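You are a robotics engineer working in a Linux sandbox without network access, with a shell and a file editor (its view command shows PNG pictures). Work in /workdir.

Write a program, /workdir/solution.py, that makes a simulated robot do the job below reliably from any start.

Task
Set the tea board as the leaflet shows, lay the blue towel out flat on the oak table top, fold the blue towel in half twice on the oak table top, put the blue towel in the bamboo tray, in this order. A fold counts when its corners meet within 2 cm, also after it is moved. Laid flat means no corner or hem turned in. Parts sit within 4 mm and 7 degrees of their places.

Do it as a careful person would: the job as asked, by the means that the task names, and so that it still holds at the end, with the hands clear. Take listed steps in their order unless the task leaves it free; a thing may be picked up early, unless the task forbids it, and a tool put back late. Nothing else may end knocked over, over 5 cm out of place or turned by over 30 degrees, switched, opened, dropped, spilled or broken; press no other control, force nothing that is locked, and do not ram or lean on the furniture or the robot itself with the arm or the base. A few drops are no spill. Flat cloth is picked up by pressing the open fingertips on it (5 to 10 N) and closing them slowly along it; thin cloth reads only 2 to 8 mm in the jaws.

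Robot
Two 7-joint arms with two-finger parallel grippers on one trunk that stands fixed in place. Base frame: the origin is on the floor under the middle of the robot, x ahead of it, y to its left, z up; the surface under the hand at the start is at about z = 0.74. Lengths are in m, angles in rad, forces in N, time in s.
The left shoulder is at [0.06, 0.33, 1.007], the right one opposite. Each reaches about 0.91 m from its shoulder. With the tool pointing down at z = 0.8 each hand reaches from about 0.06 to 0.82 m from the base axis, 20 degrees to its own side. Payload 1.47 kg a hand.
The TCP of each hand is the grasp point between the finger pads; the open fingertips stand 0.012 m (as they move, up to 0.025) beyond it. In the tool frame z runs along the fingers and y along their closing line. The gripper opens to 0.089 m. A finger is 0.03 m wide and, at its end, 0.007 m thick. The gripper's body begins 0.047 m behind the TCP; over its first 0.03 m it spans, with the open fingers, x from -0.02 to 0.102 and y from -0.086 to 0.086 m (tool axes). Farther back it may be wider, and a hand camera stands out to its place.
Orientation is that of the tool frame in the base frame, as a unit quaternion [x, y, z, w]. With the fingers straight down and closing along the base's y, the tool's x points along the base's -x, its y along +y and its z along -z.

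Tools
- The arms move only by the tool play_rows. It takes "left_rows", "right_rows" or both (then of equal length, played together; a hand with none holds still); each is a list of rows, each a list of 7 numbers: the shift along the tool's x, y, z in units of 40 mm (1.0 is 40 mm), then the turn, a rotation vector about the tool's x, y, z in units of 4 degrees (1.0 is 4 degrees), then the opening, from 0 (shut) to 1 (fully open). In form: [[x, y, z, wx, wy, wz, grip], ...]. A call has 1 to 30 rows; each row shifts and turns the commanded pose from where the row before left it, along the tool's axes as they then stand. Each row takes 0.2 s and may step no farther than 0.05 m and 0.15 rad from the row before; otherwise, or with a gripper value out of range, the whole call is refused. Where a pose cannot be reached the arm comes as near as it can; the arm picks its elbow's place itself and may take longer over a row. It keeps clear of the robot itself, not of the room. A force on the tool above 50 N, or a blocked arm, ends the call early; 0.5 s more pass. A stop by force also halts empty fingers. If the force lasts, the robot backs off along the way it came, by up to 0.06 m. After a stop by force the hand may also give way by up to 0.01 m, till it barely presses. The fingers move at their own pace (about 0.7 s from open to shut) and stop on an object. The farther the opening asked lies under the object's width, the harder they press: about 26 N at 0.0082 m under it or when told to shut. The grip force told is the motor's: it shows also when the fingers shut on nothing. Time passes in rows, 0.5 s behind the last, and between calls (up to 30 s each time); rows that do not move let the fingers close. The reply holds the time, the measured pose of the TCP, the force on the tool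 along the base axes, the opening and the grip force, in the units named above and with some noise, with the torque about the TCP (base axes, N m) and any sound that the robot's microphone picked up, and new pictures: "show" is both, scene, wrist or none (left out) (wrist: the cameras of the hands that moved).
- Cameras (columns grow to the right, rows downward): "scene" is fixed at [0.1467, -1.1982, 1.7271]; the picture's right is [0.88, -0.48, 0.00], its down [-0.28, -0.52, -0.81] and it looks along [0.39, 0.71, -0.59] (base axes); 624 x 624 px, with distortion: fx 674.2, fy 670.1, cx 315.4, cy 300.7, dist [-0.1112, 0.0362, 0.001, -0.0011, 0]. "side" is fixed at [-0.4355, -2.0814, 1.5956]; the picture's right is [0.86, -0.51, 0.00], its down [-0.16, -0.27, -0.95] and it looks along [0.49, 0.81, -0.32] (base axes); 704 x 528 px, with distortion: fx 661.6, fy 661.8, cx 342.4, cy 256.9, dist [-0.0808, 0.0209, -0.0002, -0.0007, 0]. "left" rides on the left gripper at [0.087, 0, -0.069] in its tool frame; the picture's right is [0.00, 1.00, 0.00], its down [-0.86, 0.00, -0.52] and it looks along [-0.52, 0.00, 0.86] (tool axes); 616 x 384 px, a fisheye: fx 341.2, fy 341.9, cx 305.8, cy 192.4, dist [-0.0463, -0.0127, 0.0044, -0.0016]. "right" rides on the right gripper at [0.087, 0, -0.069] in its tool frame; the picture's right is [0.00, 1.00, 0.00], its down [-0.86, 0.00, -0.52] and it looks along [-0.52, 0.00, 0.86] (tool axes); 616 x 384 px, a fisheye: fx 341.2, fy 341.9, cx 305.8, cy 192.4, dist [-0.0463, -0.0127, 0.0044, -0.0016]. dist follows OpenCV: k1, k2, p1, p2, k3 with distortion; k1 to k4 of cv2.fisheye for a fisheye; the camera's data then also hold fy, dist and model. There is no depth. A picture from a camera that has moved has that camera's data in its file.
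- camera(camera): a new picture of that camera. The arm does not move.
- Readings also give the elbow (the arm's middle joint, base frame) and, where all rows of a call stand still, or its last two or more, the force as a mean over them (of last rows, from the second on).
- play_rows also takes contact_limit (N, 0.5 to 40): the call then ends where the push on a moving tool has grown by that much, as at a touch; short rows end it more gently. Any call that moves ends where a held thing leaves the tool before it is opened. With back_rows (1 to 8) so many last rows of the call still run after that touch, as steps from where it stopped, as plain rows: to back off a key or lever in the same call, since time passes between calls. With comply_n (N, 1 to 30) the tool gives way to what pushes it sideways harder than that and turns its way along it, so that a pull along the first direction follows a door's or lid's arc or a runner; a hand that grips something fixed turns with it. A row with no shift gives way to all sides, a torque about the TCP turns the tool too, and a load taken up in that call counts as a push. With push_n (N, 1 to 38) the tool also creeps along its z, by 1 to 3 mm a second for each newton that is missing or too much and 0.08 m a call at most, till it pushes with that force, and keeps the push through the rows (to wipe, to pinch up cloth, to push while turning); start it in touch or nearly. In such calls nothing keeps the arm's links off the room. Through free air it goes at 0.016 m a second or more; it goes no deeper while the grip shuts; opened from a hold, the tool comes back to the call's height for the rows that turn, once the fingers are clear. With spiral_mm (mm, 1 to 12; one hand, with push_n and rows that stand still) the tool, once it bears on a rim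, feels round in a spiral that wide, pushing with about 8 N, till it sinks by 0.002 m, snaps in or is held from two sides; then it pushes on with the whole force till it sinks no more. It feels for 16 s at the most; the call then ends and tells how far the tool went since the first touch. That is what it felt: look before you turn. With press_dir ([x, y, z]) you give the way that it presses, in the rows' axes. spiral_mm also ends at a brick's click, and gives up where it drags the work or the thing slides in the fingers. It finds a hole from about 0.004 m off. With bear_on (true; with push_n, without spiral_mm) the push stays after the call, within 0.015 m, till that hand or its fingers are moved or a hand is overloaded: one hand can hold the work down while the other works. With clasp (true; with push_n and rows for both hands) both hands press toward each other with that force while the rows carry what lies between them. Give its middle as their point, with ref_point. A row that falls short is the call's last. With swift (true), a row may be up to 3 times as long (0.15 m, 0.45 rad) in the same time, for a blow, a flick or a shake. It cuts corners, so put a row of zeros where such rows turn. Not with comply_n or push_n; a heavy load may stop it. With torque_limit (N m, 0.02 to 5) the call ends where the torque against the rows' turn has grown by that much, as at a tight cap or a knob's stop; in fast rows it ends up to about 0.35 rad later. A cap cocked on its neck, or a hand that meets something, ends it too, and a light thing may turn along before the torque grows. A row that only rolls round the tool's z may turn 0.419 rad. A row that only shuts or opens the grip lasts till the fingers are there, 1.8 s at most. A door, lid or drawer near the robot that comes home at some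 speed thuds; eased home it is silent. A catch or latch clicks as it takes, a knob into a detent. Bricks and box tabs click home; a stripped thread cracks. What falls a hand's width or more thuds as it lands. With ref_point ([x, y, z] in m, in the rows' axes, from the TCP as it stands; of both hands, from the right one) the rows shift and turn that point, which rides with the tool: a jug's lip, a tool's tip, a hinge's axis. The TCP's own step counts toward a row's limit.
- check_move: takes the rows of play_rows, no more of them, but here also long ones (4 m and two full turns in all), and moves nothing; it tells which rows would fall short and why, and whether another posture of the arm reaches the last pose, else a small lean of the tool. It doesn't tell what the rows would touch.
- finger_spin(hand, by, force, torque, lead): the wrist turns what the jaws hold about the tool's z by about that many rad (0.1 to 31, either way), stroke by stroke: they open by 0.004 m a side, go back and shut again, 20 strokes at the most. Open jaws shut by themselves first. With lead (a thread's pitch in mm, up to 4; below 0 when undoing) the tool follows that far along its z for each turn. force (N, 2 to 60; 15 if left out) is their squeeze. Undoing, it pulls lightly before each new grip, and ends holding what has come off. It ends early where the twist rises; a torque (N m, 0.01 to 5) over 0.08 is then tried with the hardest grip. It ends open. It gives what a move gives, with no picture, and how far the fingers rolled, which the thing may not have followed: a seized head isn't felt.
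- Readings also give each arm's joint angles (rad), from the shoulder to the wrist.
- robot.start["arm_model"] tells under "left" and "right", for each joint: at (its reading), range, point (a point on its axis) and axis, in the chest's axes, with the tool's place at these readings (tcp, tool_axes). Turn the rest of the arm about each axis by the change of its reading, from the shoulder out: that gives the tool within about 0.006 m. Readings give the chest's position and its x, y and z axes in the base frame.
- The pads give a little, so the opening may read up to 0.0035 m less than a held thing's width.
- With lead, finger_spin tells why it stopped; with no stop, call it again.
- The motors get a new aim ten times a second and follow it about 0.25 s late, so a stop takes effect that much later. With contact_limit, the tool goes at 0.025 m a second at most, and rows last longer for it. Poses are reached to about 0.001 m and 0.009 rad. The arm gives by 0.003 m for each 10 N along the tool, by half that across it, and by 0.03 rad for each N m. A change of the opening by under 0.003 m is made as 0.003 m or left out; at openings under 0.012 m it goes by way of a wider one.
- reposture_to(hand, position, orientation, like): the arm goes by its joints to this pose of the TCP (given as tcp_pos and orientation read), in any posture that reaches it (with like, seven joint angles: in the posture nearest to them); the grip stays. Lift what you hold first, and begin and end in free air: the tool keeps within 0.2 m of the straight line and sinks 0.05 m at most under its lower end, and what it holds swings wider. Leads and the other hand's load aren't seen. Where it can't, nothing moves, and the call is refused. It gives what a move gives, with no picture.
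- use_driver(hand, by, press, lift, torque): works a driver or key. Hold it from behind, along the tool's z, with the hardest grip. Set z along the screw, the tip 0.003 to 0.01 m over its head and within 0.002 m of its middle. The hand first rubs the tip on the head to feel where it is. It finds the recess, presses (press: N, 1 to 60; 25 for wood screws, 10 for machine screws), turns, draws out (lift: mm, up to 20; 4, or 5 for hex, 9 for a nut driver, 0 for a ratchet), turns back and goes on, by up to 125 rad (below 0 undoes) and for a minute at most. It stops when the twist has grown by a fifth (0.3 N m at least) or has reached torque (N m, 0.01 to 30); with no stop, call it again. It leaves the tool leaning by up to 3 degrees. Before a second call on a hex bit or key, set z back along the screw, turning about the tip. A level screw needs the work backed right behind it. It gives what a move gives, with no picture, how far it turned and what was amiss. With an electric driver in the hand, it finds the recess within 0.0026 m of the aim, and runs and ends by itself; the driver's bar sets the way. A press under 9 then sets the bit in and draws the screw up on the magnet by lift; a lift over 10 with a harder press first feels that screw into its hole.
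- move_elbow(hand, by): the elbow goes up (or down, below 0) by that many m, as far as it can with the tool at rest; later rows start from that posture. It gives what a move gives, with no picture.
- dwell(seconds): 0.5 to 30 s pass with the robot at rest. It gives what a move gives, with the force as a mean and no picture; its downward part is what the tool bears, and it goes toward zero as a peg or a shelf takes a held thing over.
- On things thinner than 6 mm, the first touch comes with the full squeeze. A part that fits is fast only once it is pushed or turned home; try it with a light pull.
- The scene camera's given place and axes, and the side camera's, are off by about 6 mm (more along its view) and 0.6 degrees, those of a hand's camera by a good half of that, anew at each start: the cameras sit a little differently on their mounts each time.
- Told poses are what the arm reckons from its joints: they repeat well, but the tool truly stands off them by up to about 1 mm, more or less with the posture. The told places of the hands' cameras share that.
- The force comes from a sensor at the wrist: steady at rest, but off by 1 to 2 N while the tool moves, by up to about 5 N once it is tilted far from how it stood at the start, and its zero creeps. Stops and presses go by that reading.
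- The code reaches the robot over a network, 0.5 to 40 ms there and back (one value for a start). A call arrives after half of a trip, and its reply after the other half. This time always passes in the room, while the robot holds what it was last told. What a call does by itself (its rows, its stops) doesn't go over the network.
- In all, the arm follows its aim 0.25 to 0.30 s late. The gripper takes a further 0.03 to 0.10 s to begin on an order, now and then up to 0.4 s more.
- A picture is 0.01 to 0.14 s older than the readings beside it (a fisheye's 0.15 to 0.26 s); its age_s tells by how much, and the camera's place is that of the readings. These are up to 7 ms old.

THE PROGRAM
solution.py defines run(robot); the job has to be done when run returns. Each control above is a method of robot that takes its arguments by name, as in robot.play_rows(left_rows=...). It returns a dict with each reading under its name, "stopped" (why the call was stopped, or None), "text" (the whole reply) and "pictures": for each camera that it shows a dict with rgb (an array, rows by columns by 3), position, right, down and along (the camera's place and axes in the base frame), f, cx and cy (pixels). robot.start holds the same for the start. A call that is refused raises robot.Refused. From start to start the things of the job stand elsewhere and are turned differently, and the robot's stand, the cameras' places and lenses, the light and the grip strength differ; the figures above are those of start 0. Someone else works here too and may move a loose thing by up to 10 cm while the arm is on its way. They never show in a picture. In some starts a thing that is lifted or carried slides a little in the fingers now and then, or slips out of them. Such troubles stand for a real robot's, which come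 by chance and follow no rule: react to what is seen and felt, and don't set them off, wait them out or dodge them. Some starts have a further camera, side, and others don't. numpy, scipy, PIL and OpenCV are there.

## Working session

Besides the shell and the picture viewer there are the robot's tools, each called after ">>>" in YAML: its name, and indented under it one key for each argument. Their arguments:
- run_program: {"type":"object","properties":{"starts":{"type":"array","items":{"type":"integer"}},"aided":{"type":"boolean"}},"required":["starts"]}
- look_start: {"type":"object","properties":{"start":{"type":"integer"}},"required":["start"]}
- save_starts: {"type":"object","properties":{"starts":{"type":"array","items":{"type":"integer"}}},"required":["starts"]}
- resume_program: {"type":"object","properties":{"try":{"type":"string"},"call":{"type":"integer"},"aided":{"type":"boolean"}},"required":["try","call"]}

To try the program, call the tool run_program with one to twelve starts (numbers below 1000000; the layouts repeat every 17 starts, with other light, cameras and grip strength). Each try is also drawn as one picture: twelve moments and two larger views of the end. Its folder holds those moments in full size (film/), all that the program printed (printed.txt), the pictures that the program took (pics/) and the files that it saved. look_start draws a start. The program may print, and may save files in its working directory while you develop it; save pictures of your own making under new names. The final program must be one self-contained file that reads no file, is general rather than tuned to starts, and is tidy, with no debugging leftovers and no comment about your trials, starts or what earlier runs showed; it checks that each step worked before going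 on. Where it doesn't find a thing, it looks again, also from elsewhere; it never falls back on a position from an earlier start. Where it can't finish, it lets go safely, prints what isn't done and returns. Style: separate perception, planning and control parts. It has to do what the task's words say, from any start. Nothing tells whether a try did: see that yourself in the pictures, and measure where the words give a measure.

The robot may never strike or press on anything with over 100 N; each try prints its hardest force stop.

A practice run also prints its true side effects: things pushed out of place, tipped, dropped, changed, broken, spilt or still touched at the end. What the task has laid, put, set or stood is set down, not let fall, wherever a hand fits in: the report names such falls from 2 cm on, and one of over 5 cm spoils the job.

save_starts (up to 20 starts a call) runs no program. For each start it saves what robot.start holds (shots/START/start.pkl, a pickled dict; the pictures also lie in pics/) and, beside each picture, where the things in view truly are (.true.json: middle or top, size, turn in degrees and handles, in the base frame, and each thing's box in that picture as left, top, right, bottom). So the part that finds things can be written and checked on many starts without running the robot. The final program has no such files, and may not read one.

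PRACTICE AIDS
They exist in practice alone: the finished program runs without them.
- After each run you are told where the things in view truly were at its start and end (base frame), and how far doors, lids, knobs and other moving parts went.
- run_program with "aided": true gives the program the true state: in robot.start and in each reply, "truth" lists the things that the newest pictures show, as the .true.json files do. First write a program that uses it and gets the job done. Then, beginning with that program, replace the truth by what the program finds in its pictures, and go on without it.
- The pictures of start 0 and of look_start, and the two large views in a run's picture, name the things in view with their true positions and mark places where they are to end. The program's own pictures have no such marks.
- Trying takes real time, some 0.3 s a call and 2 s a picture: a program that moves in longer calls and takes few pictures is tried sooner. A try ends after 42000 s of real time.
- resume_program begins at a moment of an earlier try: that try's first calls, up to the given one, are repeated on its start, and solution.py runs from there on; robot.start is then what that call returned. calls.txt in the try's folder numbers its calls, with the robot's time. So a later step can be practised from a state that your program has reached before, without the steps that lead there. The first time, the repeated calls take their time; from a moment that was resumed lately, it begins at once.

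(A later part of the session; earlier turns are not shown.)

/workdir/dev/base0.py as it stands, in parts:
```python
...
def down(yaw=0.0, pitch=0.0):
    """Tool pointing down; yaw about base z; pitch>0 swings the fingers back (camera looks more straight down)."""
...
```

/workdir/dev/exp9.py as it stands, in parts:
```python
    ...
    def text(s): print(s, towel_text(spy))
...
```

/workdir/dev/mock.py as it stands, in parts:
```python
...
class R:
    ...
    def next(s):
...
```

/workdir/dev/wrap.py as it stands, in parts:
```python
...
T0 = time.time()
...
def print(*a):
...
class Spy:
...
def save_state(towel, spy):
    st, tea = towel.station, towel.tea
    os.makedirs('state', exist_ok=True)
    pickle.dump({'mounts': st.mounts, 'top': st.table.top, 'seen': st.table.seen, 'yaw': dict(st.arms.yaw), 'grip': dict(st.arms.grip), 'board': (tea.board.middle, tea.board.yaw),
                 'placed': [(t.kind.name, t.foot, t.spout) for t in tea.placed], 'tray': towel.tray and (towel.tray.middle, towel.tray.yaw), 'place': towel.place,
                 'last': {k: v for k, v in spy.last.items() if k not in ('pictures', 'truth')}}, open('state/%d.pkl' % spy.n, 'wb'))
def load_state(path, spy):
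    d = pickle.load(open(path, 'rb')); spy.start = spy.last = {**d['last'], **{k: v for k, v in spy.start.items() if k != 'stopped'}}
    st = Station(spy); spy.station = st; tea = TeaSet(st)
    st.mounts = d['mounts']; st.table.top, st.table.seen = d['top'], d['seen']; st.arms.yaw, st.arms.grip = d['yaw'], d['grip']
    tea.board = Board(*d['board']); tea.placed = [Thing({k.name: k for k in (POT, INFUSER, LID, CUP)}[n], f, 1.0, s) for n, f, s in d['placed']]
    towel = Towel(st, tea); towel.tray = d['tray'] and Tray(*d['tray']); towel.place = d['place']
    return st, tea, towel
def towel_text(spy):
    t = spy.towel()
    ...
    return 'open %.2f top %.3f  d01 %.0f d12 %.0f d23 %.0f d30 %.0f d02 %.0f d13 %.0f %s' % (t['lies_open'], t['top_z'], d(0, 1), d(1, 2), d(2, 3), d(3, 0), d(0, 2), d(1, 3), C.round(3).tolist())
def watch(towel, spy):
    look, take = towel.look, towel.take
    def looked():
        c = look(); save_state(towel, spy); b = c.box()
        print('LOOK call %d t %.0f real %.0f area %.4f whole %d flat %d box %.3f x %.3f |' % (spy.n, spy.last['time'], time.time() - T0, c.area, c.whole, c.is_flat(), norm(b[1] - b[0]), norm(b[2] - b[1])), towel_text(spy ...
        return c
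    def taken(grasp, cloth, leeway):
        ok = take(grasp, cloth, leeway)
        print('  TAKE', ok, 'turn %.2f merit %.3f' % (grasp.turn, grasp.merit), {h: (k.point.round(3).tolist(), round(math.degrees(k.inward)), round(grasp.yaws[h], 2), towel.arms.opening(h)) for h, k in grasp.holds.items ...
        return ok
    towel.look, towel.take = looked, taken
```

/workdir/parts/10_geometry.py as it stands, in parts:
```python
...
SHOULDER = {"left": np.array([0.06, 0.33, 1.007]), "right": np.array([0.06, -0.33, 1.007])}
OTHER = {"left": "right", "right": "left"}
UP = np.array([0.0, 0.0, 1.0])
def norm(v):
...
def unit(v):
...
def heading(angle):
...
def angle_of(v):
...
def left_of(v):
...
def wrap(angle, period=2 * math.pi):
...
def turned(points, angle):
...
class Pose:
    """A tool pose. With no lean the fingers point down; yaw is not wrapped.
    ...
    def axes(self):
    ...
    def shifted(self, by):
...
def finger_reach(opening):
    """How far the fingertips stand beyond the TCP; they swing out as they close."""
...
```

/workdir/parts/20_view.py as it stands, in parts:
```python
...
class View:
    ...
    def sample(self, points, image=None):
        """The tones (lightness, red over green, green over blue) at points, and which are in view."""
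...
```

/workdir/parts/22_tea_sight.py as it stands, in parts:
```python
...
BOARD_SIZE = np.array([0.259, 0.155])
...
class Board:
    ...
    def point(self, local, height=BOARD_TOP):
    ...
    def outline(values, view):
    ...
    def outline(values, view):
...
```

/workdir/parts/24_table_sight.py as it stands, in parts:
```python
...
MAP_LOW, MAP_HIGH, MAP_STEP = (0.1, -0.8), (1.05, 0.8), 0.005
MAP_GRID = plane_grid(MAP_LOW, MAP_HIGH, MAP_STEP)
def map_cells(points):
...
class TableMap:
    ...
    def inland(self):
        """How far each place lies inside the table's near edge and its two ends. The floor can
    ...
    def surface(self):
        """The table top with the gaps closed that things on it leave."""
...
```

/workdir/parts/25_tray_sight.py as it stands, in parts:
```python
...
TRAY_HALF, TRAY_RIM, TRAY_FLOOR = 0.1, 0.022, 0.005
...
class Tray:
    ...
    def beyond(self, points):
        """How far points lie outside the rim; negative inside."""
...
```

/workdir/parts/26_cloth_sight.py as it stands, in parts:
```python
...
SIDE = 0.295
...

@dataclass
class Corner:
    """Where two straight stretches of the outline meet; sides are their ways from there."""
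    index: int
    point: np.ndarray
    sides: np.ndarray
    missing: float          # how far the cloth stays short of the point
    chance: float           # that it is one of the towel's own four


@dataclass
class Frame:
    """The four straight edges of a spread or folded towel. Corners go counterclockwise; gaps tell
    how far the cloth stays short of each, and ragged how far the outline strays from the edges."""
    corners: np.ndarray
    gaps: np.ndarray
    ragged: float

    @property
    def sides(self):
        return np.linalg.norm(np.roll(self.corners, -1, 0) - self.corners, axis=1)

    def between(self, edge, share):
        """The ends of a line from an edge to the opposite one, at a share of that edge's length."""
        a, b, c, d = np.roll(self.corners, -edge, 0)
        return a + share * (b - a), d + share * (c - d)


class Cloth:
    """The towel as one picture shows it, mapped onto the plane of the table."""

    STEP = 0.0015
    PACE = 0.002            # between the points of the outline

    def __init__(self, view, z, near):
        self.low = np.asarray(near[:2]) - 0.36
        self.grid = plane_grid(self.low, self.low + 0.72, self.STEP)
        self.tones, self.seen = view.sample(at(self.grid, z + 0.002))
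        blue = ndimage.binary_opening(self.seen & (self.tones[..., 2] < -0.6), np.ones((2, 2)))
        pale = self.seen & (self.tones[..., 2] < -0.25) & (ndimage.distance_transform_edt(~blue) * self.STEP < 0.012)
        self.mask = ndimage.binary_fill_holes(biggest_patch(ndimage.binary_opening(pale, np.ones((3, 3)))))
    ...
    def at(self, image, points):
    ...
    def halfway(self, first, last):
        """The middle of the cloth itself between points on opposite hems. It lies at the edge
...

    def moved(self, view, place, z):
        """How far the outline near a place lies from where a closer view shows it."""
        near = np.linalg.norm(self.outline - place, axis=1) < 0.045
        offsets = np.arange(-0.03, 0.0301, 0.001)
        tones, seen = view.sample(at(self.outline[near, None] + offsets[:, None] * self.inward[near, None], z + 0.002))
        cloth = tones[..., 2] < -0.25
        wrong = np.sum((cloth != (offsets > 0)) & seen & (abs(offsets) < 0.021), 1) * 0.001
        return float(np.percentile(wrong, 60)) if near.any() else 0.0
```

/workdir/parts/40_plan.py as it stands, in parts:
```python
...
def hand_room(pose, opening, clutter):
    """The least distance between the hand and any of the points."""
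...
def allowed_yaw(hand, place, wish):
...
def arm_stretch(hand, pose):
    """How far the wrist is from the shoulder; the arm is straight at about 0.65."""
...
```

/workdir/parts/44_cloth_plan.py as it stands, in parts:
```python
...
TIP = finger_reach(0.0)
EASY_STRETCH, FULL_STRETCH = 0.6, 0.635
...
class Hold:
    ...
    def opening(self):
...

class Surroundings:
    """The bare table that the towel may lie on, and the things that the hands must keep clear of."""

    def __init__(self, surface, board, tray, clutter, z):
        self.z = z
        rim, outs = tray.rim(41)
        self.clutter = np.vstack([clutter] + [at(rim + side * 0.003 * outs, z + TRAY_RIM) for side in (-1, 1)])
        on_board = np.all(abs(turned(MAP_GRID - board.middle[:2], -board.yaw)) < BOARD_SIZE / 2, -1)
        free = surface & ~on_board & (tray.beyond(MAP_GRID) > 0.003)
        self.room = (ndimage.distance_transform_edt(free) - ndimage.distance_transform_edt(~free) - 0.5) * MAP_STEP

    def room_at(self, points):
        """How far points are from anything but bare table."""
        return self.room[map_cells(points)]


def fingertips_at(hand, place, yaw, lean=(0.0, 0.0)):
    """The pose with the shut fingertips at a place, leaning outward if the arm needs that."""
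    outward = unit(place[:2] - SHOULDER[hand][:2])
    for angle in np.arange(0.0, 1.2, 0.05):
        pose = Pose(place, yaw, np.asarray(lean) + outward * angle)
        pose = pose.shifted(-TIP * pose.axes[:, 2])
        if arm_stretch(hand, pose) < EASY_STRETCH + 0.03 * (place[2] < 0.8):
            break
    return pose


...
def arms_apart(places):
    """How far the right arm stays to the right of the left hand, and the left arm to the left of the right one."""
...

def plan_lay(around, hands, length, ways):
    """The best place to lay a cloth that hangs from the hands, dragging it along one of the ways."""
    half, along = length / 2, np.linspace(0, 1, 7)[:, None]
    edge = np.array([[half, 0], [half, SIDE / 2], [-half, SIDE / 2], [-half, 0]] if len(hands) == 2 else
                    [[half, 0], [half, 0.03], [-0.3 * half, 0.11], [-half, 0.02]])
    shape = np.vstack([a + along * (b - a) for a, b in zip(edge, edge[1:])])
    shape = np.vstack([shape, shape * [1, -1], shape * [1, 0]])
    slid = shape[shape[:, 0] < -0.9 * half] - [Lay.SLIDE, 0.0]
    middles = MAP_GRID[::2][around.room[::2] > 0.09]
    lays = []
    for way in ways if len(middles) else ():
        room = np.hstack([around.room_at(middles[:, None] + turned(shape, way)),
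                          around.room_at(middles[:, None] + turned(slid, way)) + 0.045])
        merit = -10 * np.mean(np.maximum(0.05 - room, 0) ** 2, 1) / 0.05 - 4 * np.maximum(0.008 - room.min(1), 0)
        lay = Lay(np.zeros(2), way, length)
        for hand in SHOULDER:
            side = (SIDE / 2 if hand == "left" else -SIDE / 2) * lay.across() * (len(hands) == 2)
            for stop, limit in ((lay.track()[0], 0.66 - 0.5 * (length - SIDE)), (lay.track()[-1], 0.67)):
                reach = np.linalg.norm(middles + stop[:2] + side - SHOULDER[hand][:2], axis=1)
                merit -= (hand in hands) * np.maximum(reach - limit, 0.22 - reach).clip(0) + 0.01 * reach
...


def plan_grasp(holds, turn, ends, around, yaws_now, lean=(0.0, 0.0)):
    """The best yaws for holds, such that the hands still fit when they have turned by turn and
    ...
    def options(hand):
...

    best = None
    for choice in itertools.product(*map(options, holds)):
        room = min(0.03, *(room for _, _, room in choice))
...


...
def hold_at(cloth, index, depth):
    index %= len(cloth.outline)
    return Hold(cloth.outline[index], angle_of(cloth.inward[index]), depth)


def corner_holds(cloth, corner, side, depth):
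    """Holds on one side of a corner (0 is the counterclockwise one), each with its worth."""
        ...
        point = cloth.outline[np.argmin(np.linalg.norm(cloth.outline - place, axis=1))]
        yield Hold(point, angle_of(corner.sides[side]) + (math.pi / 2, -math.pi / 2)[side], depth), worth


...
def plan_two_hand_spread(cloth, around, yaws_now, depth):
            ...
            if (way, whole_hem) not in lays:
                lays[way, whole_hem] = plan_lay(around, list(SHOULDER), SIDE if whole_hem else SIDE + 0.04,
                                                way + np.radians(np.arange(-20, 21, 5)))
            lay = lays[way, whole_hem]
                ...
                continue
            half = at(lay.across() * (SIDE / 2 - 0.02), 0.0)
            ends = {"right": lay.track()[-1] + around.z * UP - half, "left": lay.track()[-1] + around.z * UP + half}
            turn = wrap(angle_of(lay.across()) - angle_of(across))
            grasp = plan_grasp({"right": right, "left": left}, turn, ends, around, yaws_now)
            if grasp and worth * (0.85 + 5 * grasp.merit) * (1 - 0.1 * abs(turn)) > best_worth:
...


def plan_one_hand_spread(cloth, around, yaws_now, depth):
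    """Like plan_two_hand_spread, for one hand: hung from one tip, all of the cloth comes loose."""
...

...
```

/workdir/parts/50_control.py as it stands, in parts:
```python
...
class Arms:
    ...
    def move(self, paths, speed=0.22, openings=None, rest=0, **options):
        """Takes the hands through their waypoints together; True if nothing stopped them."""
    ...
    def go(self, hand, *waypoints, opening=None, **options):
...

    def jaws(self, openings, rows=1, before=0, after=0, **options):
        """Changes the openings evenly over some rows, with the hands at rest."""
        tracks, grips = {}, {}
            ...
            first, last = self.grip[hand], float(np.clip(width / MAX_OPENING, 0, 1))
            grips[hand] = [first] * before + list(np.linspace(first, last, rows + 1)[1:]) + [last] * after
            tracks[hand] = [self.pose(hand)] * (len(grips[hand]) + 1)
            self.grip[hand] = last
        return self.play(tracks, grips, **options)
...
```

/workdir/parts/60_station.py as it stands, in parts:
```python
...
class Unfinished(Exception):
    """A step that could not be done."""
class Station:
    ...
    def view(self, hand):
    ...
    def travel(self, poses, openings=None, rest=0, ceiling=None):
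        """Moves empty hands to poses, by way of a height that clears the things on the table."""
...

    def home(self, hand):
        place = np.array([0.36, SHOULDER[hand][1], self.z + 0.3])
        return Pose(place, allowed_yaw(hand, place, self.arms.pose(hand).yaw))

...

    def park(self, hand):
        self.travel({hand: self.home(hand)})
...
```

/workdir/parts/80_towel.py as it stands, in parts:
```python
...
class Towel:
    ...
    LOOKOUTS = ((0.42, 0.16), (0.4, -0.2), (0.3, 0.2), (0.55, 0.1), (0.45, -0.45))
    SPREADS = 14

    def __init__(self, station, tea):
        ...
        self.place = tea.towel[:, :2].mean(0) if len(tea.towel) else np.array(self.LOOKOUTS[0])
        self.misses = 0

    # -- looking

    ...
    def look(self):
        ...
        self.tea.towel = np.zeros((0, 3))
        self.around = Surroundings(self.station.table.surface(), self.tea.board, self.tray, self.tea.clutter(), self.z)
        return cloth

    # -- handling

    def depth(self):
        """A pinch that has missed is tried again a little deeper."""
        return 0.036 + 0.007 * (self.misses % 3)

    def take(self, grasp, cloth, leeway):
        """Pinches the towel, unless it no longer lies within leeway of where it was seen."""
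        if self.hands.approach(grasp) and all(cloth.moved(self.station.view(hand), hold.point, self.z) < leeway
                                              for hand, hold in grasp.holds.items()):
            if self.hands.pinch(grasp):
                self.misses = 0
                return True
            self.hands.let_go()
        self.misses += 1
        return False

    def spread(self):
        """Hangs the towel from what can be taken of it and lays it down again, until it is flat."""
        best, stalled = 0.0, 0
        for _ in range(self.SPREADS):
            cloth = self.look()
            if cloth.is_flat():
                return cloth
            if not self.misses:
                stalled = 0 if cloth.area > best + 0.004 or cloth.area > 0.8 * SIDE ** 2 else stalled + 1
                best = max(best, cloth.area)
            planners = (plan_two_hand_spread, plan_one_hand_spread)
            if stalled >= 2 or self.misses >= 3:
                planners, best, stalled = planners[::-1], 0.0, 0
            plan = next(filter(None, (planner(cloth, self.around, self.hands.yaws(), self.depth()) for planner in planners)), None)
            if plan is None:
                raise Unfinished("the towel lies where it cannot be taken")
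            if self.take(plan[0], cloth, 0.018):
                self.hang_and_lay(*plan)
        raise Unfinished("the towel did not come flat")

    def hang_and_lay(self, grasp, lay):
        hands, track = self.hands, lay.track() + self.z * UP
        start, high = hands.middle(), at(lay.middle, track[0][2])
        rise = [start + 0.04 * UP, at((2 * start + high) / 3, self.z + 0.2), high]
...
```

```bash
cd /workdir; python3 - <<'E'
s=open('parts/26_cloth_sight.py').read()
a=s.index('    def moved(self')
s=s[:a]+'''    def is_open(self):
        """Whether it lies in one layer, but for creases and curled corners."""
        return bool(self.whole and self.frame and self.area > 0.925 * SIDE ** 2 and self.frame.sides.min() > SIDE - 0.026
                    and self.frame.ragged < 0.017)

    def is_flat(self):
        return (self.is_open() and self.area > 0.97 * SIDE ** 2 and self.frame.sides.min() > SIDE - 0.011
                and max(self.frame.ragged, self.frame.gaps.max()) < 0.0075)

    def misfit(self, length, width):
        """How far it is from a rectangle of that size. A layer that is out of line adds to the size."""
        if not (self.whole and self.frame):
            return math.inf
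        sides = self.frame.sides
        return max(self.frame.ragged / 2, min(abs(sides - np.roll([length, width] * 2, shift)).max() for shift in (0, 1)))

    def moved(self, view, place, radius, z):
        """How far the outline round a place lies from where a closer view shows it."""
        near = np.linalg.norm(self.outline - place, axis=1) < radius
        offsets = np.arange(-0.02, 0.0201, 0.001)
        tones, seen = view.sample(at(self.outline[near, None] + offsets[:, None] * self.inward[near, None], z + 0.002))
        wrong = np.sum(((tones[..., 2] < -0.25) != (offsets > 0)) & seen, 1)[seen.mean(1) > 0.7] * 0.001
        return float(np.percentile(wrong, 65)) if len(wrong) else 0.0
'''
open('parts/26_cloth_sight.py','w').write(s)

s=open('parts/44_cloth_plan.py').read()
a=s.index('@dataclass\nclass Hold:'); b=s.index('@dataclass\nclass Grasp:')
s=s[:a]+'''@dataclass
class Hold:
    """Where the fingertips land: one lies depth inward from point, the other an opening behind it.
    With a tilt the hand leans, so that a fingertip beside the cloth bears too."""
    point: np.ndarray
    inward: float
    depth: float
    opening: float
    tilt: float = 0.0

    def pose(self, yaw, z):
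        middle = self.point + heading(self.inward) * (self.depth - self.opening / 2)
        pose = Pose(at(middle, z), yaw, heading(self.inward) * self.tilt)
        return pose.shifted(-finger_reach(self.opening) * pose.axes[:, 2])


def edge_hold(point, inward, depth, tilt=0.03):
    return Hold(point, inward, depth, depth + 0.012, tilt)


def middle_hold(point, way, opening):
    return Hold(point, way, opening / 2, opening)


@dataclass
class Lay:
    """A place for cloth of some length, and the way along which the hands drag it there.
    At the end they lean by lean, with the fingers pointing back along the cloth."""
    middle: np.ndarray
    way: float
    length: float
    lean: float = 0.0
    merit: float = 0.0

    HELD = 0.028            # of the length, in the jaws
    SLIDE = 0.075

    def track(self):
        """The way of the fingertips, or of the point between them, with heights over the table.
        It sinks slowly while the lower hem touches down, so that this trails and isn't tucked under."""
        free, last = self.length - self.HELD, self.length / 2 - self.HELD
        first = last - free - self.SLIDE
        stops = ((first, free + 0.028), (first + 0.028, free), (first + 0.078, free - 0.012), (first + 0.133, free - 0.032),
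                 (last - 0.025, 0.05), (last, 0.014))
        return np.array([at(self.middle + ahead * heading(self.way), height) for ahead, height in stops])

    def leans(self):
        return [-share * self.lean * heading(self.way) for share in (0.0, 0.0, 0.0, 0.2, 0.7, 1.0)]

    def across(self):
        """From the right hand to the left one."""
        side = left_of(heading(self.way))
        return side if side[1] > 0 else -side

    def places(self, hands, stop, z):
        """Where each hand's fingertips are at a stop of the track."""
        half = at(self.across() * (SIDE / 2 - 0.02), 0.0) * (len(hands) == 2)
        return {hand: self.track()[stop] + z * UP + (half if hand == "left" else -half) for hand in hands}


'''+s[b:]
a=s.index('class Surroundings:'); b=s.index('def fingertips_at')
s=s[:a]+'''class Surroundings:
    """The bare table that the towel may lie on, and the things that the hands must keep clear of."""

    def __init__(self, table, board, tray, clutter, z):
        self.z = z
        rim, outs = tray.rim(41)
        self.clutter = np.vstack([clutter] + [at(rim + side * 0.003 * outs, z + TRAY_RIM) for side in (-1, 1)])
        self.inland = table.inland()
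        on_board = np.all(abs(turned(MAP_GRID - board.middle[:2], -board.yaw)) < BOARD_SIZE / 2, -1)
        free = table.surface() & (self.inland > 0.005) & ~on_board & (tray.beyond(MAP_GRID) > 0.003)
        self.room = (ndimage.distance_transform_edt(free) - ndimage.distance_transform_edt(~free) - 0.5) * MAP_STEP

    def room_at(self, points):
        """How far points are from anything but bare table."""
        return self.room[map_cells(points)]

    def inland_at(self, points):
        return self.inland[map_cells(points)]


'''+s[b:]
a=s.index('def plan_lay('); b=s.index('def plan_grasp(')
s=s[:a]+'''def plan_lay(around, hands, length, width, ways, lean=0.0):
    """The best place to lay a cloth that hangs from the hands, dragging it along one of the ways.
    With no width, it hangs from a tip. It stays over the table all the while, in case it slips."""
    half, along = length / 2, np.linspace(0, 1, 7)[:, None]
    edge = np.array([[half, 0], [half, width / 2], [-half, width / 2], [-half, 0]] if width else
                    [[half, 0], [half, 0.03], [-0.3 * half, 0.11], [-half, 0.02]])
    shape = np.vstack([a + along * (b - a) for a, b in zip(edge, edge[1:])])
    shape = np.vstack([shape, shape * [1, -1], shape * [1, 0]])
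    slid = shape[shape[:, 0] < -0.9 * half] - [Lay.SLIDE, 0.0]
    middles = MAP_GRID[::2][around.room[::2] > 0.07]
    lays = []
    for way in ways if len(middles) else ():
        hung = middles[:, None] + turned(slid, way)
        room = np.hstack([around.room_at(middles[:, None] + turned(shape, way)), around.room_at(hung) + 0.03])
        merit = (-10 * np.mean(np.maximum(0.05 - room, 0) ** 2, 1) / 0.05 - 4 * np.maximum(0.008 - room.min(1), 0)
                 - np.maximum(0.05 - around.inland_at(hung).min(1), 0))
        lay = Lay(np.zeros(2), way, length)
        for stop, limit, swing in ((0, 0.66 - 0.5 * (length - SIDE), 0.0), (-1, 0.67, 0.2 * lean)):
            for hand, place in lay.places(hands, stop, 0.0).items():
                reach = np.linalg.norm(middles + place[:2] + swing * heading(way) - SHOULDER[hand][:2], axis=1)
                merit -= np.maximum(reach - limit, 0.22 + swing - reach).clip(0) + 0.02 * reach / len(hands)
        best = int(np.argmax(merit))
        lays.append(Lay(middles[best], way, length, lean, merit[best] - 0.02 * abs(math.sin(way)) * (len(hands) == 2)))
    return max(lays, key=lambda lay: lay.merit, default=None)


'''+s[b:]
a=s.index('def plan_grasp('); b=s.index('    best = None\n    for choice')
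s=s[:a]+'''def plan_grasp(holds, around, yaws_now, turn=0.0, lay=None):
    """The best yaws for holds, such that the hands still fit when they have turned by turn and
    stand at the end of the lay. The merit is the least room; None if there is none."""
    def options(hand):
        hold, found = holds[hand], []
        for yaw in wrap(hold.inward + math.pi / 2, math.pi) + math.pi * np.arange(-3, 4):
            first = last = hold.pose(yaw, around.z)
            if lay:
                last = fingertips_at(hand, lay.places(holds, -1, around.z)[hand], yaw + turn, lay.leans()[-1])
            if all(allowed_yaw(hand, pose.p, pose.yaw) == pose.yaw for pose in (first, last)):
                room = min(3 * hand_room(first, hold.opening, around.clutter) - 0.009,
                           3 * hand_room(last, 0.035, around.clutter) - 0.009, FULL_STRETCH - arm_stretch(hand, first))
                found.append((first, last, room))
        return found

'''+s[b:]
s=s.replace("return Hold(cloth.outline[index], angle_of(cloth.inward[index]), depth)","return edge_hold(cloth.outline[index], angle_of(cloth.inward[index]), depth)")
s=s.replace("yield Hold(point, angle_of(corner.sides[side])","yield edge_hold(point, angle_of(corner.sides[side])")
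s=s.replace('''plan_lay(around, list(SHOULDER), SIDE if whole_hem else SIDE + 0.04,
                                                way +''','''plan_lay(around, list(SHOULDER), SIDE if whole_hem else SIDE + 0.04, SIDE,
                                                way +''')
s=s.replace('''            half = at(lay.across() * (SIDE / 2 - 0.02), 0.0)
            ends = {"right": lay.track()[-1] + around.z * UP - half, "left": lay.track()[-1] + around.z * UP + half}
''','')
s=s.replace('plan_grasp({"right": right, "left": left}, turn, ends, around, yaws_now)','plan_grasp({"right": right, "left": left}, around, yaws_now, turn, lay)')
a=s.index('def plan_one_hand_spread')
s=s[:a]+'''def plan_turn(hand, hold, facing, lay, around, yaws_now):
    """A grasp for one hand, which then turns what faces one way into the way of the lay; or None."""
    turn = wrap(lay.way - facing)
    grasps = [plan_grasp({hand: hold}, around, yaws_now, choice, lay) for choice in (turn, turn - math.copysign(2 * math.pi, turn))]
    return max(filter(None, grasps), key=lambda grasp: grasp.merit - 0.003 * abs(grasp.turn), default=None)


def best_plan(plans):
    return max((plan for plan in plans if plan[0]), default=None,
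               key=lambda plan: plan[0].merit + plan[1].merit - 0.004 * abs(plan[0].turn))


def plan_tip_lay(around, hand):
    return plan_lay(around, [hand], 1.3 * SIDE, 0.0, np.radians(np.arange(0, 360, 15)))


def plan_one_hand_spread(cloth, around, yaws_now, depth):
    """Like plan_two_hand_spread, for one hand: hung from one tip, all of the cloth comes loose."""
    holds = [(worth * (0.2 + corner.chance + max(0.0, corner.sides[0] @ corner.sides[1])), hold)
             for corner in cloth.corners for side in (0, 1) for hold, worth in corner_holds(cloth, corner, side, depth)]
    holds += [(0.1 * cloth.level[index], hold_at(cloth, index, depth)) for index in range(0, len(cloth.outline), 12)]
    lays = {hand: plan_tip_lay(around, hand) for hand in SHOULDER}
    for _, hold in sorted(holds, key=lambda entry: -entry[0]):
        plan = best_plan((plan_turn(hand, hold, angle_of(hold.point - cloth.middle), lay, around, yaws_now), lay)
                         for hand, lay in lays.items() if lay)
        if plan:
            return plan
    return None


def plan_strokes(frame, creases):
    """Where to smooth an open towel: across the creases (place and way) that pinches have left,
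    and out along the diagonal at other corners that look short. The holds are the strokes' ends."""
    strokes, creases = [], list(creases)
    for corner, gap, after, before in zip(frame.corners, frame.gaps, np.roll(frame.corners, -1, 0), np.roll(frame.corners, 1, 0)):
        sides = np.array([unit(after - corner), unit(before - corner)])
        ways = [way for place, way in creases if norm(place - corner) < 0.06]
        creases = [(place, way) for place, way in creases if norm(place - corner) >= 0.06]
        if ways and gap < 0.012:
            inward, along = sides if abs(sides[0] @ heading(ways[0])) > 0.7 else sides[::-1]
            strokes.append(middle_hold(corner + 0.036 * inward + 0.016 * along, angle_of(inward), 0.07))
        elif gap > 0.006:
            strokes.append(middle_hold(corner + 0.048 * unit(sides.sum(0)), angle_of(sides.sum(0)), 0.085))
    return strokes + [middle_hold(place + 0.02 * heading(way), way, 0.07) for place, way in creases]


def plan_stroke(stroke, around, yaws_now):
    grasps = [plan_grasp({hand: stroke}, around, yaws_now) for hand in SHOULDER]
    return max(filter(None, grasps), default=None,
               key=lambda grasp: grasp.merit - 0.05 * norm(stroke.point - SHOULDER[next(iter(grasp.holds))][:2]))


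# ---------------------------------------------------------------- planning: folding and stowing
# The towel is folded by pinching up its middle line: the halves hang side by side and are laid down together.

FOLD_LEAN = 0.6


def plan_first_fold(cloth, around, yaws_now, opening):
    """A grasp on both ends of a middle line of the flat towel, and a lay; or None."""
    lay = plan_lay(around, list(SHOULDER), SIDE / 2, SIDE, np.radians(np.arange(-20, 21, 5)), FOLD_LEAN)
    plans = []
    for edge in (0, 1) if lay else ():
        lines = [cloth.frame.between(edge, share) for share in (0.085, 0.915)]
        right, left = sorted((middle_hold(cloth.halfway(a, b), angle_of(b - a), opening) for a, b in lines),
                             key=lambda hold: hold.point[1])
        if arms_apart({"left": left.point, "right": right.point}) > 0.13:
            turn = wrap(angle_of(lay.across()) - angle_of(left.point - right.point))
            plans.append((plan_grasp({"right": right, "left": left}, around, yaws_now, turn, lay), lay))
    return best_plan(plans)


def plan_second_fold(cloth, around, yaws_now, opening, tray):
    """A grasp on the middle of the once folded towel, and a lay for the hand that is nearer to the tray."""
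    a, b = cloth.frame.between(int(np.argmin(cloth.frame.sides[:2])), 0.5)
    hold = middle_hold(cloth.halfway(a, b), angle_of(b - a), opening)
    for hand in sorted(SHOULDER, key=lambda hand: norm(tray.middle - SHOULDER[hand][:2])):
        lays = [plan_lay(around, [hand], SIDE / 2, SIDE / 2, [way], FOLD_LEAN) for way in np.radians(np.arange(-90, 91, 15))]
        plan = best_plan((plan_turn(hand, hold, hold.inward + side, lay, around, yaws_now), lay)
                         for lay in filter(None, lays) for side in (0.0, math.pi))
        if plan:
            return plan
    return None


def plan_stow(cloth, spine, around, yaws_now, depth, tray):
    """A grasp on the last fold, which is the edge that faces the way spine, and a lay in the tray."""
    corners = cloth.frame.corners
    a, b = max(zip(corners, np.roll(corners, -1, 0)), key=lambda edge: -left_of(unit(edge[1] - edge[0])) @ heading(spine))
    hold = edge_hold((a + b) / 2, angle_of(left_of(b - a)), depth, 0.09)
    plans = []
    for hand, way in itertools.product(SHOULDER, tray.yaw + np.arange(4) * math.pi / 2):
        lay = Lay(tray.middle, way, SIDE / 2, FOLD_LEAN)
        wrist = tray.middle + 0.17 * heading(way)
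        lay.merit = (min(0.0, around.inland_at(lay.track()[0]) - 0.03) + min(0.0, norm(wrist - SHOULDER[hand][:2]) - 0.27))
        if max(norm(place[:2] - SHOULDER[hand][:2]) for place in (wrist, lay.track()[0])) < 0.68:
            plans.append((plan_turn(hand, hold, hold.inward + math.pi, lay, around, yaws_now), lay))
    return best_plan(plans)
'''
open('parts/44_cloth_plan.py','w').write(s)

s=open('parts/50_control.py').read()
s=s.replace('''    def jaws(self, openings, rows=1, before=0, after=0, **options):
        """Changes the openings evenly over some rows, with the hands at rest."""''','''    def jaws(self, openings, rows=1, before=0, after=0, shift=np.zeros(3), **options):
        """Changes the openings evenly over some rows, while the hands rest or move by shift."""''')
s=s.replace('''            grips[hand] = [first] * before + list(np.linspace(first, last, rows + 1)[1:]) + [last] * after
            tracks[hand] = [self.pose(hand)] * (len(grips[hand]) + 1)
''','''            shares = np.clip(np.arange(-before, rows + after + 1) / rows, 0, 1)
            grips[hand] = [float(np.clip(first + share * (last - first), 0, 1)) for share in shares[1:]]
            tracks[hand] = [self.pose(hand).shifted(share * shift) for share in shares]
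''')
open('parts/50_control.py','w').write(s)

s=open('parts/60_station.py').read()
s=s.replace('''    def home(self, hand):
        place = np.array([0.36, SHOULDER[hand][1], self.z + 0.3])
''','''    def home(self, hand, aside=0.0):
        place = np.array([0.36, SHOULDER[hand][1] + math.copysign(aside, SHOULDER[hand][1]), self.z + 0.3])
''')
a=s.index('    def park(self')
s=s[:a].rstrip()+'\n'
open('parts/60_station.py','w').write(s)
E
grep -n "park" parts/*.py
cat > parts/75_cloth_hands.py <<'E'


# ---------------------------------------------------------------- control: hands on the towel

class ClothHands:
    """Pinches the towel with one hand or two, moves it by the fingertips and lets go of it."""

    EMPTY = 0.0007          # jaws that close to less than this hold nothing
    FIRM = 0.0013           # and to less than this, too little
    ASIDE = 0.22            # how far outward a hand waits that has nothing to do

    def __init__(self, station):
        self.station, self.arms, self.z = station, station.arms, station.z
        self.hands = []

    def tips(self, hand):
        pose = self.arms.pose(hand)
        return pose.p + TIP * pose.axes[:, 2]

    def middle(self):
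        return np.mean([self.tips(hand) for hand in self.hands], axis=0)

    def yaws(self):
        return {hand: self.arms.pose(hand).yaw for hand in SHOULDER}

    def holding(self):
        return [hand for hand in self.hands if self.arms.opening(hand) > self.EMPTY]

    def approach(self, grasp, shut=False):
        """Brings the hands over their holds; a hand that has none gets out of the way."""
        poses = {hand: hold.pose(grasp.yaws[hand], self.z).shifted(0.07 * UP) for hand, hold in grasp.holds.items()}
        openings = {hand: 0.0 if shut else hold.opening for hand, hold in grasp.holds.items()}
        if len(poses) == 1:
            other = OTHER[next(iter(poses))]
            return self.station.travel({**poses, other: self.station.home(other, self.ASIDE)}, openings, rest=1, ceiling=0.15)
        across = poses["left"].p - poses["right"].p
        more = unit(across) * max(0.0, 0.26 - norm(across)) / 2 + 0.055 * UP
        wide = {"left": poses["left"].shifted(more), "right": poses["right"].shifted(more * [-1, -1, 1])}
        return self.station.travel(wide, openings, ceiling=0.15) and \
            self.arms.move({hand: [pose] for hand, pose in poses.items()}, speed=0.15, rest=1)

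    def touch_down(self, poses):
        """Lowers the hands to poses in which the fingertips would be on the table; False if something is in the way."""
        self.hands = list(poses)
        if not self.arms.move({hand: [pose.shifted(0.028 * UP)] for hand, pose in poses.items()}, speed=0.12):
            return False
        self.arms.move({hand: [pose.shifted(0.004 * UP)] for hand, pose in poses.items()}, speed=0.025, contact_limit=8)
        return all(self.arms.pose(hand).p[2] < pose.p[2] + 0.018 for hand, pose in poses.items())

    def pinch(self, grasp, pinned=False):
        """Presses the open fingertips down and shuts them slowly; True if every hand has cloth.
        If pinned, the inner fingertip keeps its place and the outer one pushes all layers up to it."""
        if not self.touch_down({hand: hold.pose(grasp.yaws[hand], self.z) for hand, hold in grasp.holds.items()}):
            return False
        hold = max(grasp.holds.values(), key=lambda hold: hold.opening)
        self.arms.jaws(dict.fromkeys(self.hands, 0.0), rows=round(hold.opening / 0.0068), before=3, after=1, push_n=7,
                       shift=at(heading(hold.inward) * pinned * (hold.opening / 2 - 0.004), 0.0))
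        return all(self.FIRM < self.arms.opening(hand) and self.tips(hand)[2] < self.z + 0.018 for hand in self.hands)

    def smooth(self, grasp):
        """Presses the shut fingertips on the cloth and opens them, which draws out a crease."""
        (hand, hold), = grasp.holds.items()
        if self.touch_down({hand: middle_hold(hold.point, hold.inward, 0.0).pose(grasp.yaws[hand], self.z)}):
            self.arms.jaws({hand: hold.opening}, rows=round(hold.opening / 0.008), before=3, after=1, push_n=5)
        self.arms.go(hand, self.arms.pose(hand).shifted(0.06 * UP), speed=0.1)
        self.hands = []

    def carry(self, way, turns=None, leans=None, slack=0.0, speed=0.2, **options):
        """Takes the point between the fingertips along a way; turns and leans, if given, are the
        hands' at each stop. True if it got there with the cloth in all hands."""
        paths = {}
        for hand in self.hands:
            offset, yaw = (self.tips(hand) - self.middle())[:2], self.arms.pose(hand).yaw
            paths[hand] = [fingertips_at(hand, place + at(turned(offset - slack / 2 * unit(offset), turn), 0.0), yaw + turn, lean)
                           for place, turn, lean in zip(way, turns or [0.0] * len(way), leans or [(0, 0)] * len(way))]
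        return self.arms.move(paths, speed=speed, **options) and self.holding() == self.hands

    def stretch(self, most):
        """Draws the hands apart until the cloth is taut."""
        apart = norm(self.tips("left") - self.tips("right"))
        if apart < most - 0.004:
            self.carry([self.middle()], slack=apart - most, speed=0.014, contact_limit=2.5)

    def hang(self, lay, turn, speed):
        """Lifts the cloth and turns it on the way to the start of the lay."""
        start, first = self.middle(), lay.track()[0] + self.z * UP
        high = at(lay.middle if lay.length > 0.75 * SIDE else start, first[2])
        rise = [start + 0.04 * UP, at((2 * start + high) / 3, self.z + 0.62 * (high[2] - self.z)), high]
        shares = (0.25, 0.5, 0.75, 1.0)
        return self.carry(rise + [high + share * (first - high) for share in shares],
                          [0, 0, 0] + [share * turn for share in shares], slack=0.003, speed=speed, rest=2)

    def lay_down(self, lay, speed):
        return self.carry(lay.track() + self.z * UP, leans=lay.leans(), slack=0.004, speed=speed, rest=1)

    def set_down(self, place):
        """Brings held cloth down on the table as it comes, as near to a place as the arms allow."""
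        for share in (1.0, 0.5, 0.0):
            here = self.middle()
            over = here + share * (at(place, min(here[2], self.z + 0.22)) - here)
            if here[2] > self.z + 0.035 and self.holding():
                self.hands = self.holding()
                self.carry([over, at(over, self.z + 0.025)], speed=0.12)

    def let_go(self, way=None):
        """Opens the jaws and lifts them, drawing them off the cloth along a way."""
        away = np.zeros(2) if way is None else heading(way)
        self.arms.jaws(dict.fromkeys(self.hands, 0.05 if way is None else 0.03), rows=2)
        poses = {hand: self.arms.pose(hand) for hand in self.hands}
        self.arms.move({hand: [pose.shifted(at(0.03 * away, 0.018)), pose.shifted(at(0.04 * away, 0.07))]
                        for hand, pose in poses.items()}, speed=0.1)
        self.hands = []
E
python3 - <<'E'
s=open('/workdir/parts/80_towel.py').read()
s=s.replace("        self.misses = 0\n\n    # -- looking","        self.creases = []\n        self.misses = 0\n\n    # -- looking")
s=s.replace("Surroundings(self.station.table.surface(), ","Surroundings(self.station.table, ")
a=s.index('    # -- handling')
s=s[:a]+'''    # -- handling

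    def wider(self):
        """A pinch that has missed is tried again with the jaws a little wider."""
        return 0.007 * (self.misses % 3)

    def still_there(self, grasp, cloth):
        """Whether the hands, over their holds, see the towel where it was."""
        radius, leeway = (0.14, 0.008) if cloth.frame else (0.045, 0.018)
        return all(cloth.moved(self.station.view(hand), hold.point, radius, self.z) < leeway for hand, hold in grasp.holds.items())

    def take(self, grasp, cloth, pinned=False):
        if self.hands.approach(grasp) and self.still_there(grasp, cloth):
            if self.hands.pinch(grasp, pinned):
                self.misses = 0
                return True
            self.hands.let_go()
            self.creases += [(hold.point, hold.inward) for hold in grasp.holds.values()]
        self.misses += 1
        return False

    def hang_and_lay(self, grasp, lay, speed, taut=False):
        """Lays the held towel down. True if it went as planned; if not, it is still put on the table."""
        hands = self.hands
        done = hands.hang(lay, grasp.turn, speed)
        if done and taut:
            hands.stretch(SIDE - 0.02)
        done = done and hands.holding() == hands.hands and hands.lay_down(lay, speed)
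        if len(hands.holding()) == 1 < len(hands.hands):
            hands.hands = hands.holding()
            empty = OTHER[hands.hands[0]]
            self.station.travel({empty: self.station.home(empty, hands.ASIDE)})
            if hands.middle()[2] > self.z + 0.2:
                lay = plan_tip_lay(self.around, hands.hands[0]) or lay
                hands.lay_down(lay, speed)
        hands.set_down(lay.middle)
        self.creases = [(hands.tips(hand)[:2], lay.way + math.pi) for hand in hands.hands]
        self.place = lay.middle
        hands.let_go(lay.way)
        return done

    def smooth(self, cloth):
        strokes, self.creases = plan_strokes(cloth.frame, self.creases), []
        for stroke in strokes:
            grasp = plan_stroke(stroke, self.around, self.hands.yaws())
            if grasp and self.hands.approach(grasp, shut=True):
                self.hands.smooth(grasp)
        return bool(strokes)

    # -- the steps

    def spread(self):
        """Hangs the towel from what can be taken of it and lays it down again until it lies open,
        then smooths it."""
        best, stalled, smoothed = 0.0, 0, 0
        for _ in range(self.SPREADS):
            cloth = self.look()
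            if cloth.is_flat() and not self.creases:
                return cloth
            if cloth.is_open() and smoothed < 2 and self.smooth(cloth):
                smoothed += 1
                continue
            if not self.misses:
                stalled = 0 if cloth.area > best + 0.004 or cloth.area > 0.8 * SIDE ** 2 else stalled + 1
                best = max(best, cloth.area)
            planners = (plan_two_hand_spread, plan_one_hand_spread)
            if stalled >= 2 or self.misses >= 3:
                planners, best, stalled = planners[::-1], 0.0, 0
            plans = (planner(cloth, self.around, self.hands.yaws(), 0.036 + self.wider()) for planner in planners)
            plan = next(filter(None, plans), None)
            if plan is None:
                raise Unfinished("the towel lies where it cannot be taken")
            if self.take(plan[0], cloth):
                self.hang_and_lay(*plan, speed=0.2, taut=len(plan[0].holds) == 2)
                smoothed = 0
        raise Unfinished("the towel did not come flat")

    OPENINGS = [0.06, 0.06, 0.045]
    PINNED = True

    def first_fold(self, cloth):
        plan = plan_first_fold(cloth, self.around, self.hands.yaws(), self.OPENINGS[0] + self.wider())
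        return plan and self.take(plan[0], cloth) and self.hang_and_lay(*plan, speed=0.11)

    def second_fold(self, cloth):
        plan = plan_second_fold(cloth, self.around, self.hands.yaws(), self.OPENINGS[1] + self.wider(), self.tray)
        self.spine = plan and plan[1].way
        return plan and self.take(plan[0], cloth) and self.hang_and_lay(*plan, speed=0.11)

    def stow(self, cloth):
        plan = plan_stow(cloth, self.spine, self.around, self.hands.yaws(), self.OPENINGS[2] + self.wider(), self.tray)
        return plan and self.take(plan[0], cloth, pinned=self.PINNED) and self.hang_and_lay(*plan, speed=0.11)
'''
s=s.replace("SPREADS = 14","SPREADS = 20")
open('/workdir/parts/80_towel.py','w').write(s)

s=open('/workdir/dev/wrap.py').read()
s=s.replace("'top': st.table.top, 'seen': st.table.seen,","'top': st.table.top, 'seen': st.table.seen, 'oak': st.table.oak, 'other': st.table.other, 'creases': towel.creases, 'spine': getattr(towel, 'spine', None),")
s=s.replace("towel.place = d['place']\n","towel.place = d['place']\n    st.table.oak, st.table.other = d.get('oak', d['top'] * 1.0), d.get('other', (d['seen'] & ~d['top']) * 1.0); towel.creases = d.get('creases', []); towel.spine = d.get('spine')\n")
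a=s.index('def watch')
s=s[:a]+'''def watch(towel, spy):
    look, take, H = towel.look, towel.take, towel.hands
    def looked():
        c = look(); save_state(towel, spy); F = c.frame
        print('LOOK call %d t %.0f real %.0f area %.2f whole %d open %d flat %d %s |' % (spy.n, spy.last['time'], time.time() - T0, c.area / SIDE ** 2, c.whole, c.is_open(), c.is_flat(),
              'sides %s gaps %s rag %.0f' % (np.round(F.sides * 1000).astype(int), np.round(F.gaps * 1000).astype(int), F.ragged * 1000) if F else ''), towel_text(spy))
        return c
    def taken(grasp, cloth, **kw):
        ok = take(grasp, cloth, **kw)
        print('  TAKE', ok, 'turn %.2f merit %.3f' % (grasp.turn, grasp.merit), {h: (k.point.round(3).tolist(), round(math.degrees(k.inward)), round(float(grasp.yaws[h]), 2), towel.arms.opening(h)) for h, k in grasp.holds.items()})
        return ok
    def logged(obj, name, text):
        f = getattr(obj, name)
        def g(*a, **kw):
            r = f(*a, **kw); print('   ', name, r, text(*a)); return r
        setattr(obj, name, g)
    towel.look, towel.take = looked, taken
    logged(H, 'smooth', lambda g: '%s %s' % ({h: (k.point.round(3).tolist(), round(math.degrees(k.inward))) for h, k in g.holds.items()}, towel_text(spy)))
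    logged(H, 'hang', lambda lay, *a: 'lay %s way %d merit %.3f %s' % (lay.middle.round(3), math.degrees(lay.way), lay.merit, towel_text(spy)))
    logged(H, 'lay_down', lambda *a: towel_text(spy))
    logged(H, 'pinch', lambda *a: '')
    logged(towel, 'still_there', lambda *a: '')
def finish(towel, spy, cloth):
    for name, step, size in (('FOLD1', towel.first_fold, (SIDE, SIDE / 2)), ('FOLD2', towel.second_fold, (SIDE / 2, SIDE / 2)), ('STOWED', towel.stow, (SIDE / 2, SIDE / 2))):
        for _ in range(3):
            ok = step(cloth); cloth = towel.look()
            if ok or not cloth.frame: break
        print(name, ok, 'misfit %.1f' % (1000 * cloth.misfit(*size)), towel_text(spy))
        if not ok or not cloth.frame: break
'''
open('/workdir/dev/wrap.py','w').write(s)
E
cat > dev/exp10.py <<'E'
def run(robot):
    spy = Spy(robot)
    st, tea, towel = load_state('/workdir/runs/014_start167/state/138.pkl', spy); spy.cloth = True; watch(towel, spy)
    towel.creases = [(np.array([0.315, -0.085]), 0.0), (np.array([0.315, 0.165]), 0.0)]
    try:
        finish(towel, spy, towel.spread())
    except Exception as e:
        print(traceback.format_exc()); builtins.print('FAILED', repr(e))
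    print('real', time.time() - T0)
E
./build.sh dev/exp10.py; cat dev/mock.py dev/plancheck.py
```

```text
2109 solution.py
"""Kinematic stand-in for the robot with a drawn table; catches Python errors. usage: mock.py START [state]"""
import sys, os, pickle, json, shutil, numpy as np, cv2
from scipy.spatial.transform import Rotation
S = int(sys.argv[1]); d = f'/tmp/mock_start{S}'; shutil.rmtree(d, ignore_errors=True); os.makedirs(d + '/pics'); os.chdir(d)
G = {}; exec(compile(open('/workdir/solution.py').read(), 'solution.py', 'exec'), G)
sys.path.insert(0, '/workdir/dev')
import glob
truth = []
for f in glob.glob(f'/workdir/shots/{S}/pics/*.true.json'):
    for t in json.load(open(f))['things']:
        if not any(o['name'] == t['name'] and o.get('centre') == t.get('centre') for o in truth): truth.append(t)
tw = [t for t in truth if t['name'] == 'blue towel'][0]; cx, cy, _ = [t for t in truth if t['name'] == 'oak table top'][0]['top']
SHAPES = [[(0, .18), (-.1, -.05), (0, -.18), (.03, 0)], [(0, .18), (-.1, -.05), (0, -.18), (.1, -.05)], [(-.146, .146), (-.146, -.146), (.146, -.146), (.146, .146)]]
class R:
    class Refused(Exception): pass
    def __init__(s):
        s.start = pickle.load(open(f'/workdir/shots/{S}/start.pkl', 'rb')); s.start['truth'] = truth; s.r = dict(s.start); s.n = 0; s.stage = -1; s.shut = False; s.next()
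        s.r['stopped'] = None; s.r['text'] = ''
    def next(s):
        s.stage += 1; m = np.array([cx - .15, cy + .09])
        sq = np.array(SHAPES[2])
        if s.stage == 0: s.poly = m + np.array([(0, .12), (-.08, 0.04), (-.06, -.03), (0, -.08), (.06, -.03), (.08, .04)]); C = [m, m, m, s.poly[0]]
        elif s.stage == 1: s.poly = m + np.array([(0.0, .18), (-.1, -.08), (0, -.18), (.1, -.08)]) @ np.array([[.8, -.6], [.6, .8]]); C = [m, s.poly[2], m, s.poly[0]]
        elif s.stage == 2: s.poly = m + sq * [0.7, 1]; C = [s.poly[0], s.poly[1], m, m]
        elif s.stage == 3: s.poly = m + sq; C = s.poly
        elif s.stage == 4: s.poly = m + sq * [.5, 1] - [.073, 0]; C = m + sq[[0, 1, 1, 0]]
        else: s.poly = m + sq * .5 - [.073, -.073]; C = m + sq[[0] * 4]
        tw['own_corners'] = [[*p, 0.741] for p in np.array(C).tolist()]; tw['lies_open'] = 1.0 if s.stage == 3 else 0.5
    def play_rows(s, left_rows=None, right_rows=None, **k):
        s.r = dict(s.r)
        assert not (left_rows and right_rows) or len(left_rows) == len(right_rows)
        was = s.shut
        for h, rows in (('left', left_rows), ('right', right_rows)):
            if not rows: continue
            assert 1 <= len(rows) <= 30
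            p = np.array(s.r[h + '_tcp_pos']); M = Rotation.from_quat(s.r[h + '_orientation'])
            for r in rows:
                assert np.linalg.norm(r[:3]) * .04 <= .0501 and np.radians(np.linalg.norm(r[3:6]) * 4) <= .1501 and 0 <= r[6] <= 1, r
                p = p + M.apply(np.array(r[:3]) * .04); M = M * Rotation.from_rotvec(np.radians(np.array(r[3:6]) * 4))
                assert p[2] > 0.755, p
            s.r[h + '_tcp_pos'] = np.round(p, 4).tolist(); s.r[h + '_orientation'] = M.as_quat().tolist(); s.r[h + '_opening'] = max(0.002, rows[-1][6] * .089)
            s.shut = rows[-1][6] == 0
            st = G['arm_stretch'](h, G['Pose'].from_axes(p, M.as_matrix(), 0))
            if st > 0.64: print('STRETCH', h, p, st)
        if was and not s.shut: s.next()
        s.r['time'] += 0.5 + 0.2 * len(left_rows or right_rows)
        return s.r
    def reposture_to(s, hand, position, orientation, like=None):
        s.r = dict(s.r); s.r[hand + '_tcp_pos'] = position; s.r[hand + '_orientation'] = orientation; return s.r
    def move_elbow(s, **k): return s.r
    def dwell(s, **k): return s.r
    def check_move(s, **k): return {'text': 'every row is in reach'}
    def camera(s, camera):
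        pic = dict(s.start['pictures'][camera]); pic['rgb'] = np.full((384, 616, 3), (180, 140, 90), np.uint8)
        v = G['View'](pic, G['Pose'].from_axes(s.r[camera + '_tcp_pos'], Rotation.from_quat(s.r[camera + '_orientation']).as_matrix(), 0), 0.089, np.zeros(6))
        pts = np.vstack([np.linspace(a, b, 20) for a, b in zip(s.poly, np.roll(s.poly, -1, 0))])
        cv2.fillPoly(pic['rgb'], [np.round(v.project(G['at'](pts, .742))).astype(np.int32)], (50, 75, 130))
        s.n += 1; cv2.imwrite('pics/%03d_%s.png' % (s.n, camera), pic['rgb'][..., ::-1])
        return {'pictures': {camera: pic}, 'truth': truth}
def mock_tea(tea):
    b = [t for t in truth if t['name'] == 'tea board'][0]
    tea.board = B = G['Board'](G['at'](b['centre'][:2], 0.74), np.radians(b['yaw']))
    tea.placed = [G['Thing'](G['POT'], B.point(G['POT_SEAT']), 1, B.yaw + np.pi / 2)] + [G['Thing'](G['CUP'], B.point(c)) for c in G['CUP_SEATS']]
    M = G['MAP_GRID']; tea.station.table.top = (abs(M[..., 0] - cx) < .32) & (abs(M[..., 1] - cy) < .505)
    tea.station.table.add = lambda *a: None
G['MOCK_TEA'] = mock_tea
G['find_tray'] = lambda *a: G['Tray'](np.array([cx - .185, cy + .35]), 0.0, 1.0)
G['fit_tray'] = lambda *a: G['Tray'](np.array([cx - .185, cy + .35]), 0.0, 1.0)
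G['run'](R()); print(open('log.txt').read())
exec(open('/workdir/dev/states.py').read().split("if __name__")[0])
import time
def world(s):
    T = truth_of(s % 17); cx, cy, _ = T['oak table top'][0]['top']; b = T['tea board'][0]
    board = Board(at(b['centre'][:2], 0.74), math.radians(b['yaw']))
    things = [Thing(POT, board.point(POT_SEAT), 1, board.yaw + math.pi / 2), Thing(LID, board.point(POT_SEAT, .071))] + [Thing(CUP, board.point(c)) for c in CUP_SEATS]
    surface = (abs(MAP_GRID[..., 0] - cx) < .32) & (abs(MAP_GRID[..., 1] - cy) < .505) & ~((MAP_GRID[..., 0] > cx + .12) & (MAP_GRID[..., 1] < cy + .0))
    tm = TableMap(); tm.top = surface; tm.seen[:] = True
    tray = Tray(np.array([cx - .185, cy + .35]), 0.0)
    clutter = np.vstack([body_points(t) for t in things] + [board_points(board), tm.backdrop(.74)])
    return Surroundings(surface, board, tray, clutter, .74), tray, board
if __name__ == '__main__':
    ims = []
    for s in map(int, sys.argv[2:]):
        around, tray, board = world(s)
        for f, m in looks(f'{sys.argv[1]}_start{s}')[:6]:
            im, px, v = ortho(f, m, .25, .0016)
            t = [t for t in m['truth'] if 'towel' in t['name']][0]
            t0 = time.time(); c = Cloth(v, .74, t['centre']); t1 = time.time()
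            plan = plan_two_hand_spread(c, around, {'left': 3.14, 'right': -3.14}, .036); t2 = time.time()
            one = plan_one_hand_spread(c, around, {'left': 3.14, 'right': -3.14}, .036); t3 = time.time()
            for k in c.corners: cv2.putText(im, '%.1f' % k.chance, (px(k.point)[0] - 22, px(k.point)[1] - 3), 0, .35, (255, 255, 255), 1)
            for pl, col in ((plan, (0, 255, 0)), (one, (255, 0, 255))):
                if not pl: continue
                for h, hold in pl[0].holds.items():
                    cv2.line(im, px(hold.point - .012 * heading(hold.inward)), px(hold.point + hold.depth * heading(hold.inward)), col, 2 if pl is plan else 1)
                    if pl is plan: cv2.putText(im, h[0], px(hold.point - .025 * heading(hold.inward)), 0, .45, col, 1)
                if pl is plan: cv2.arrowedLine(im, px(pl[1].track()[0]), px(pl[1].track()[-1]), col, 1, tipLength=.05)
            print(s, m['call'], 'flat' if c.is_flat() else '', t['lies_open'], '%.2f %.2f %.2f' % (t1 - t0, t2 - t1, t3 - t2), plan and 'turn %.2f merit %.3f lay %s %.0f %.3f' % (plan[0].turn, plan[0].merit, plan[1].middle, math.degrees(plan[1].way), plan[1].merit), one and list(one[0].holds))
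            ims.append(im)
    mont(ims, '/tmp/a.png', 6, 312, 312)
```

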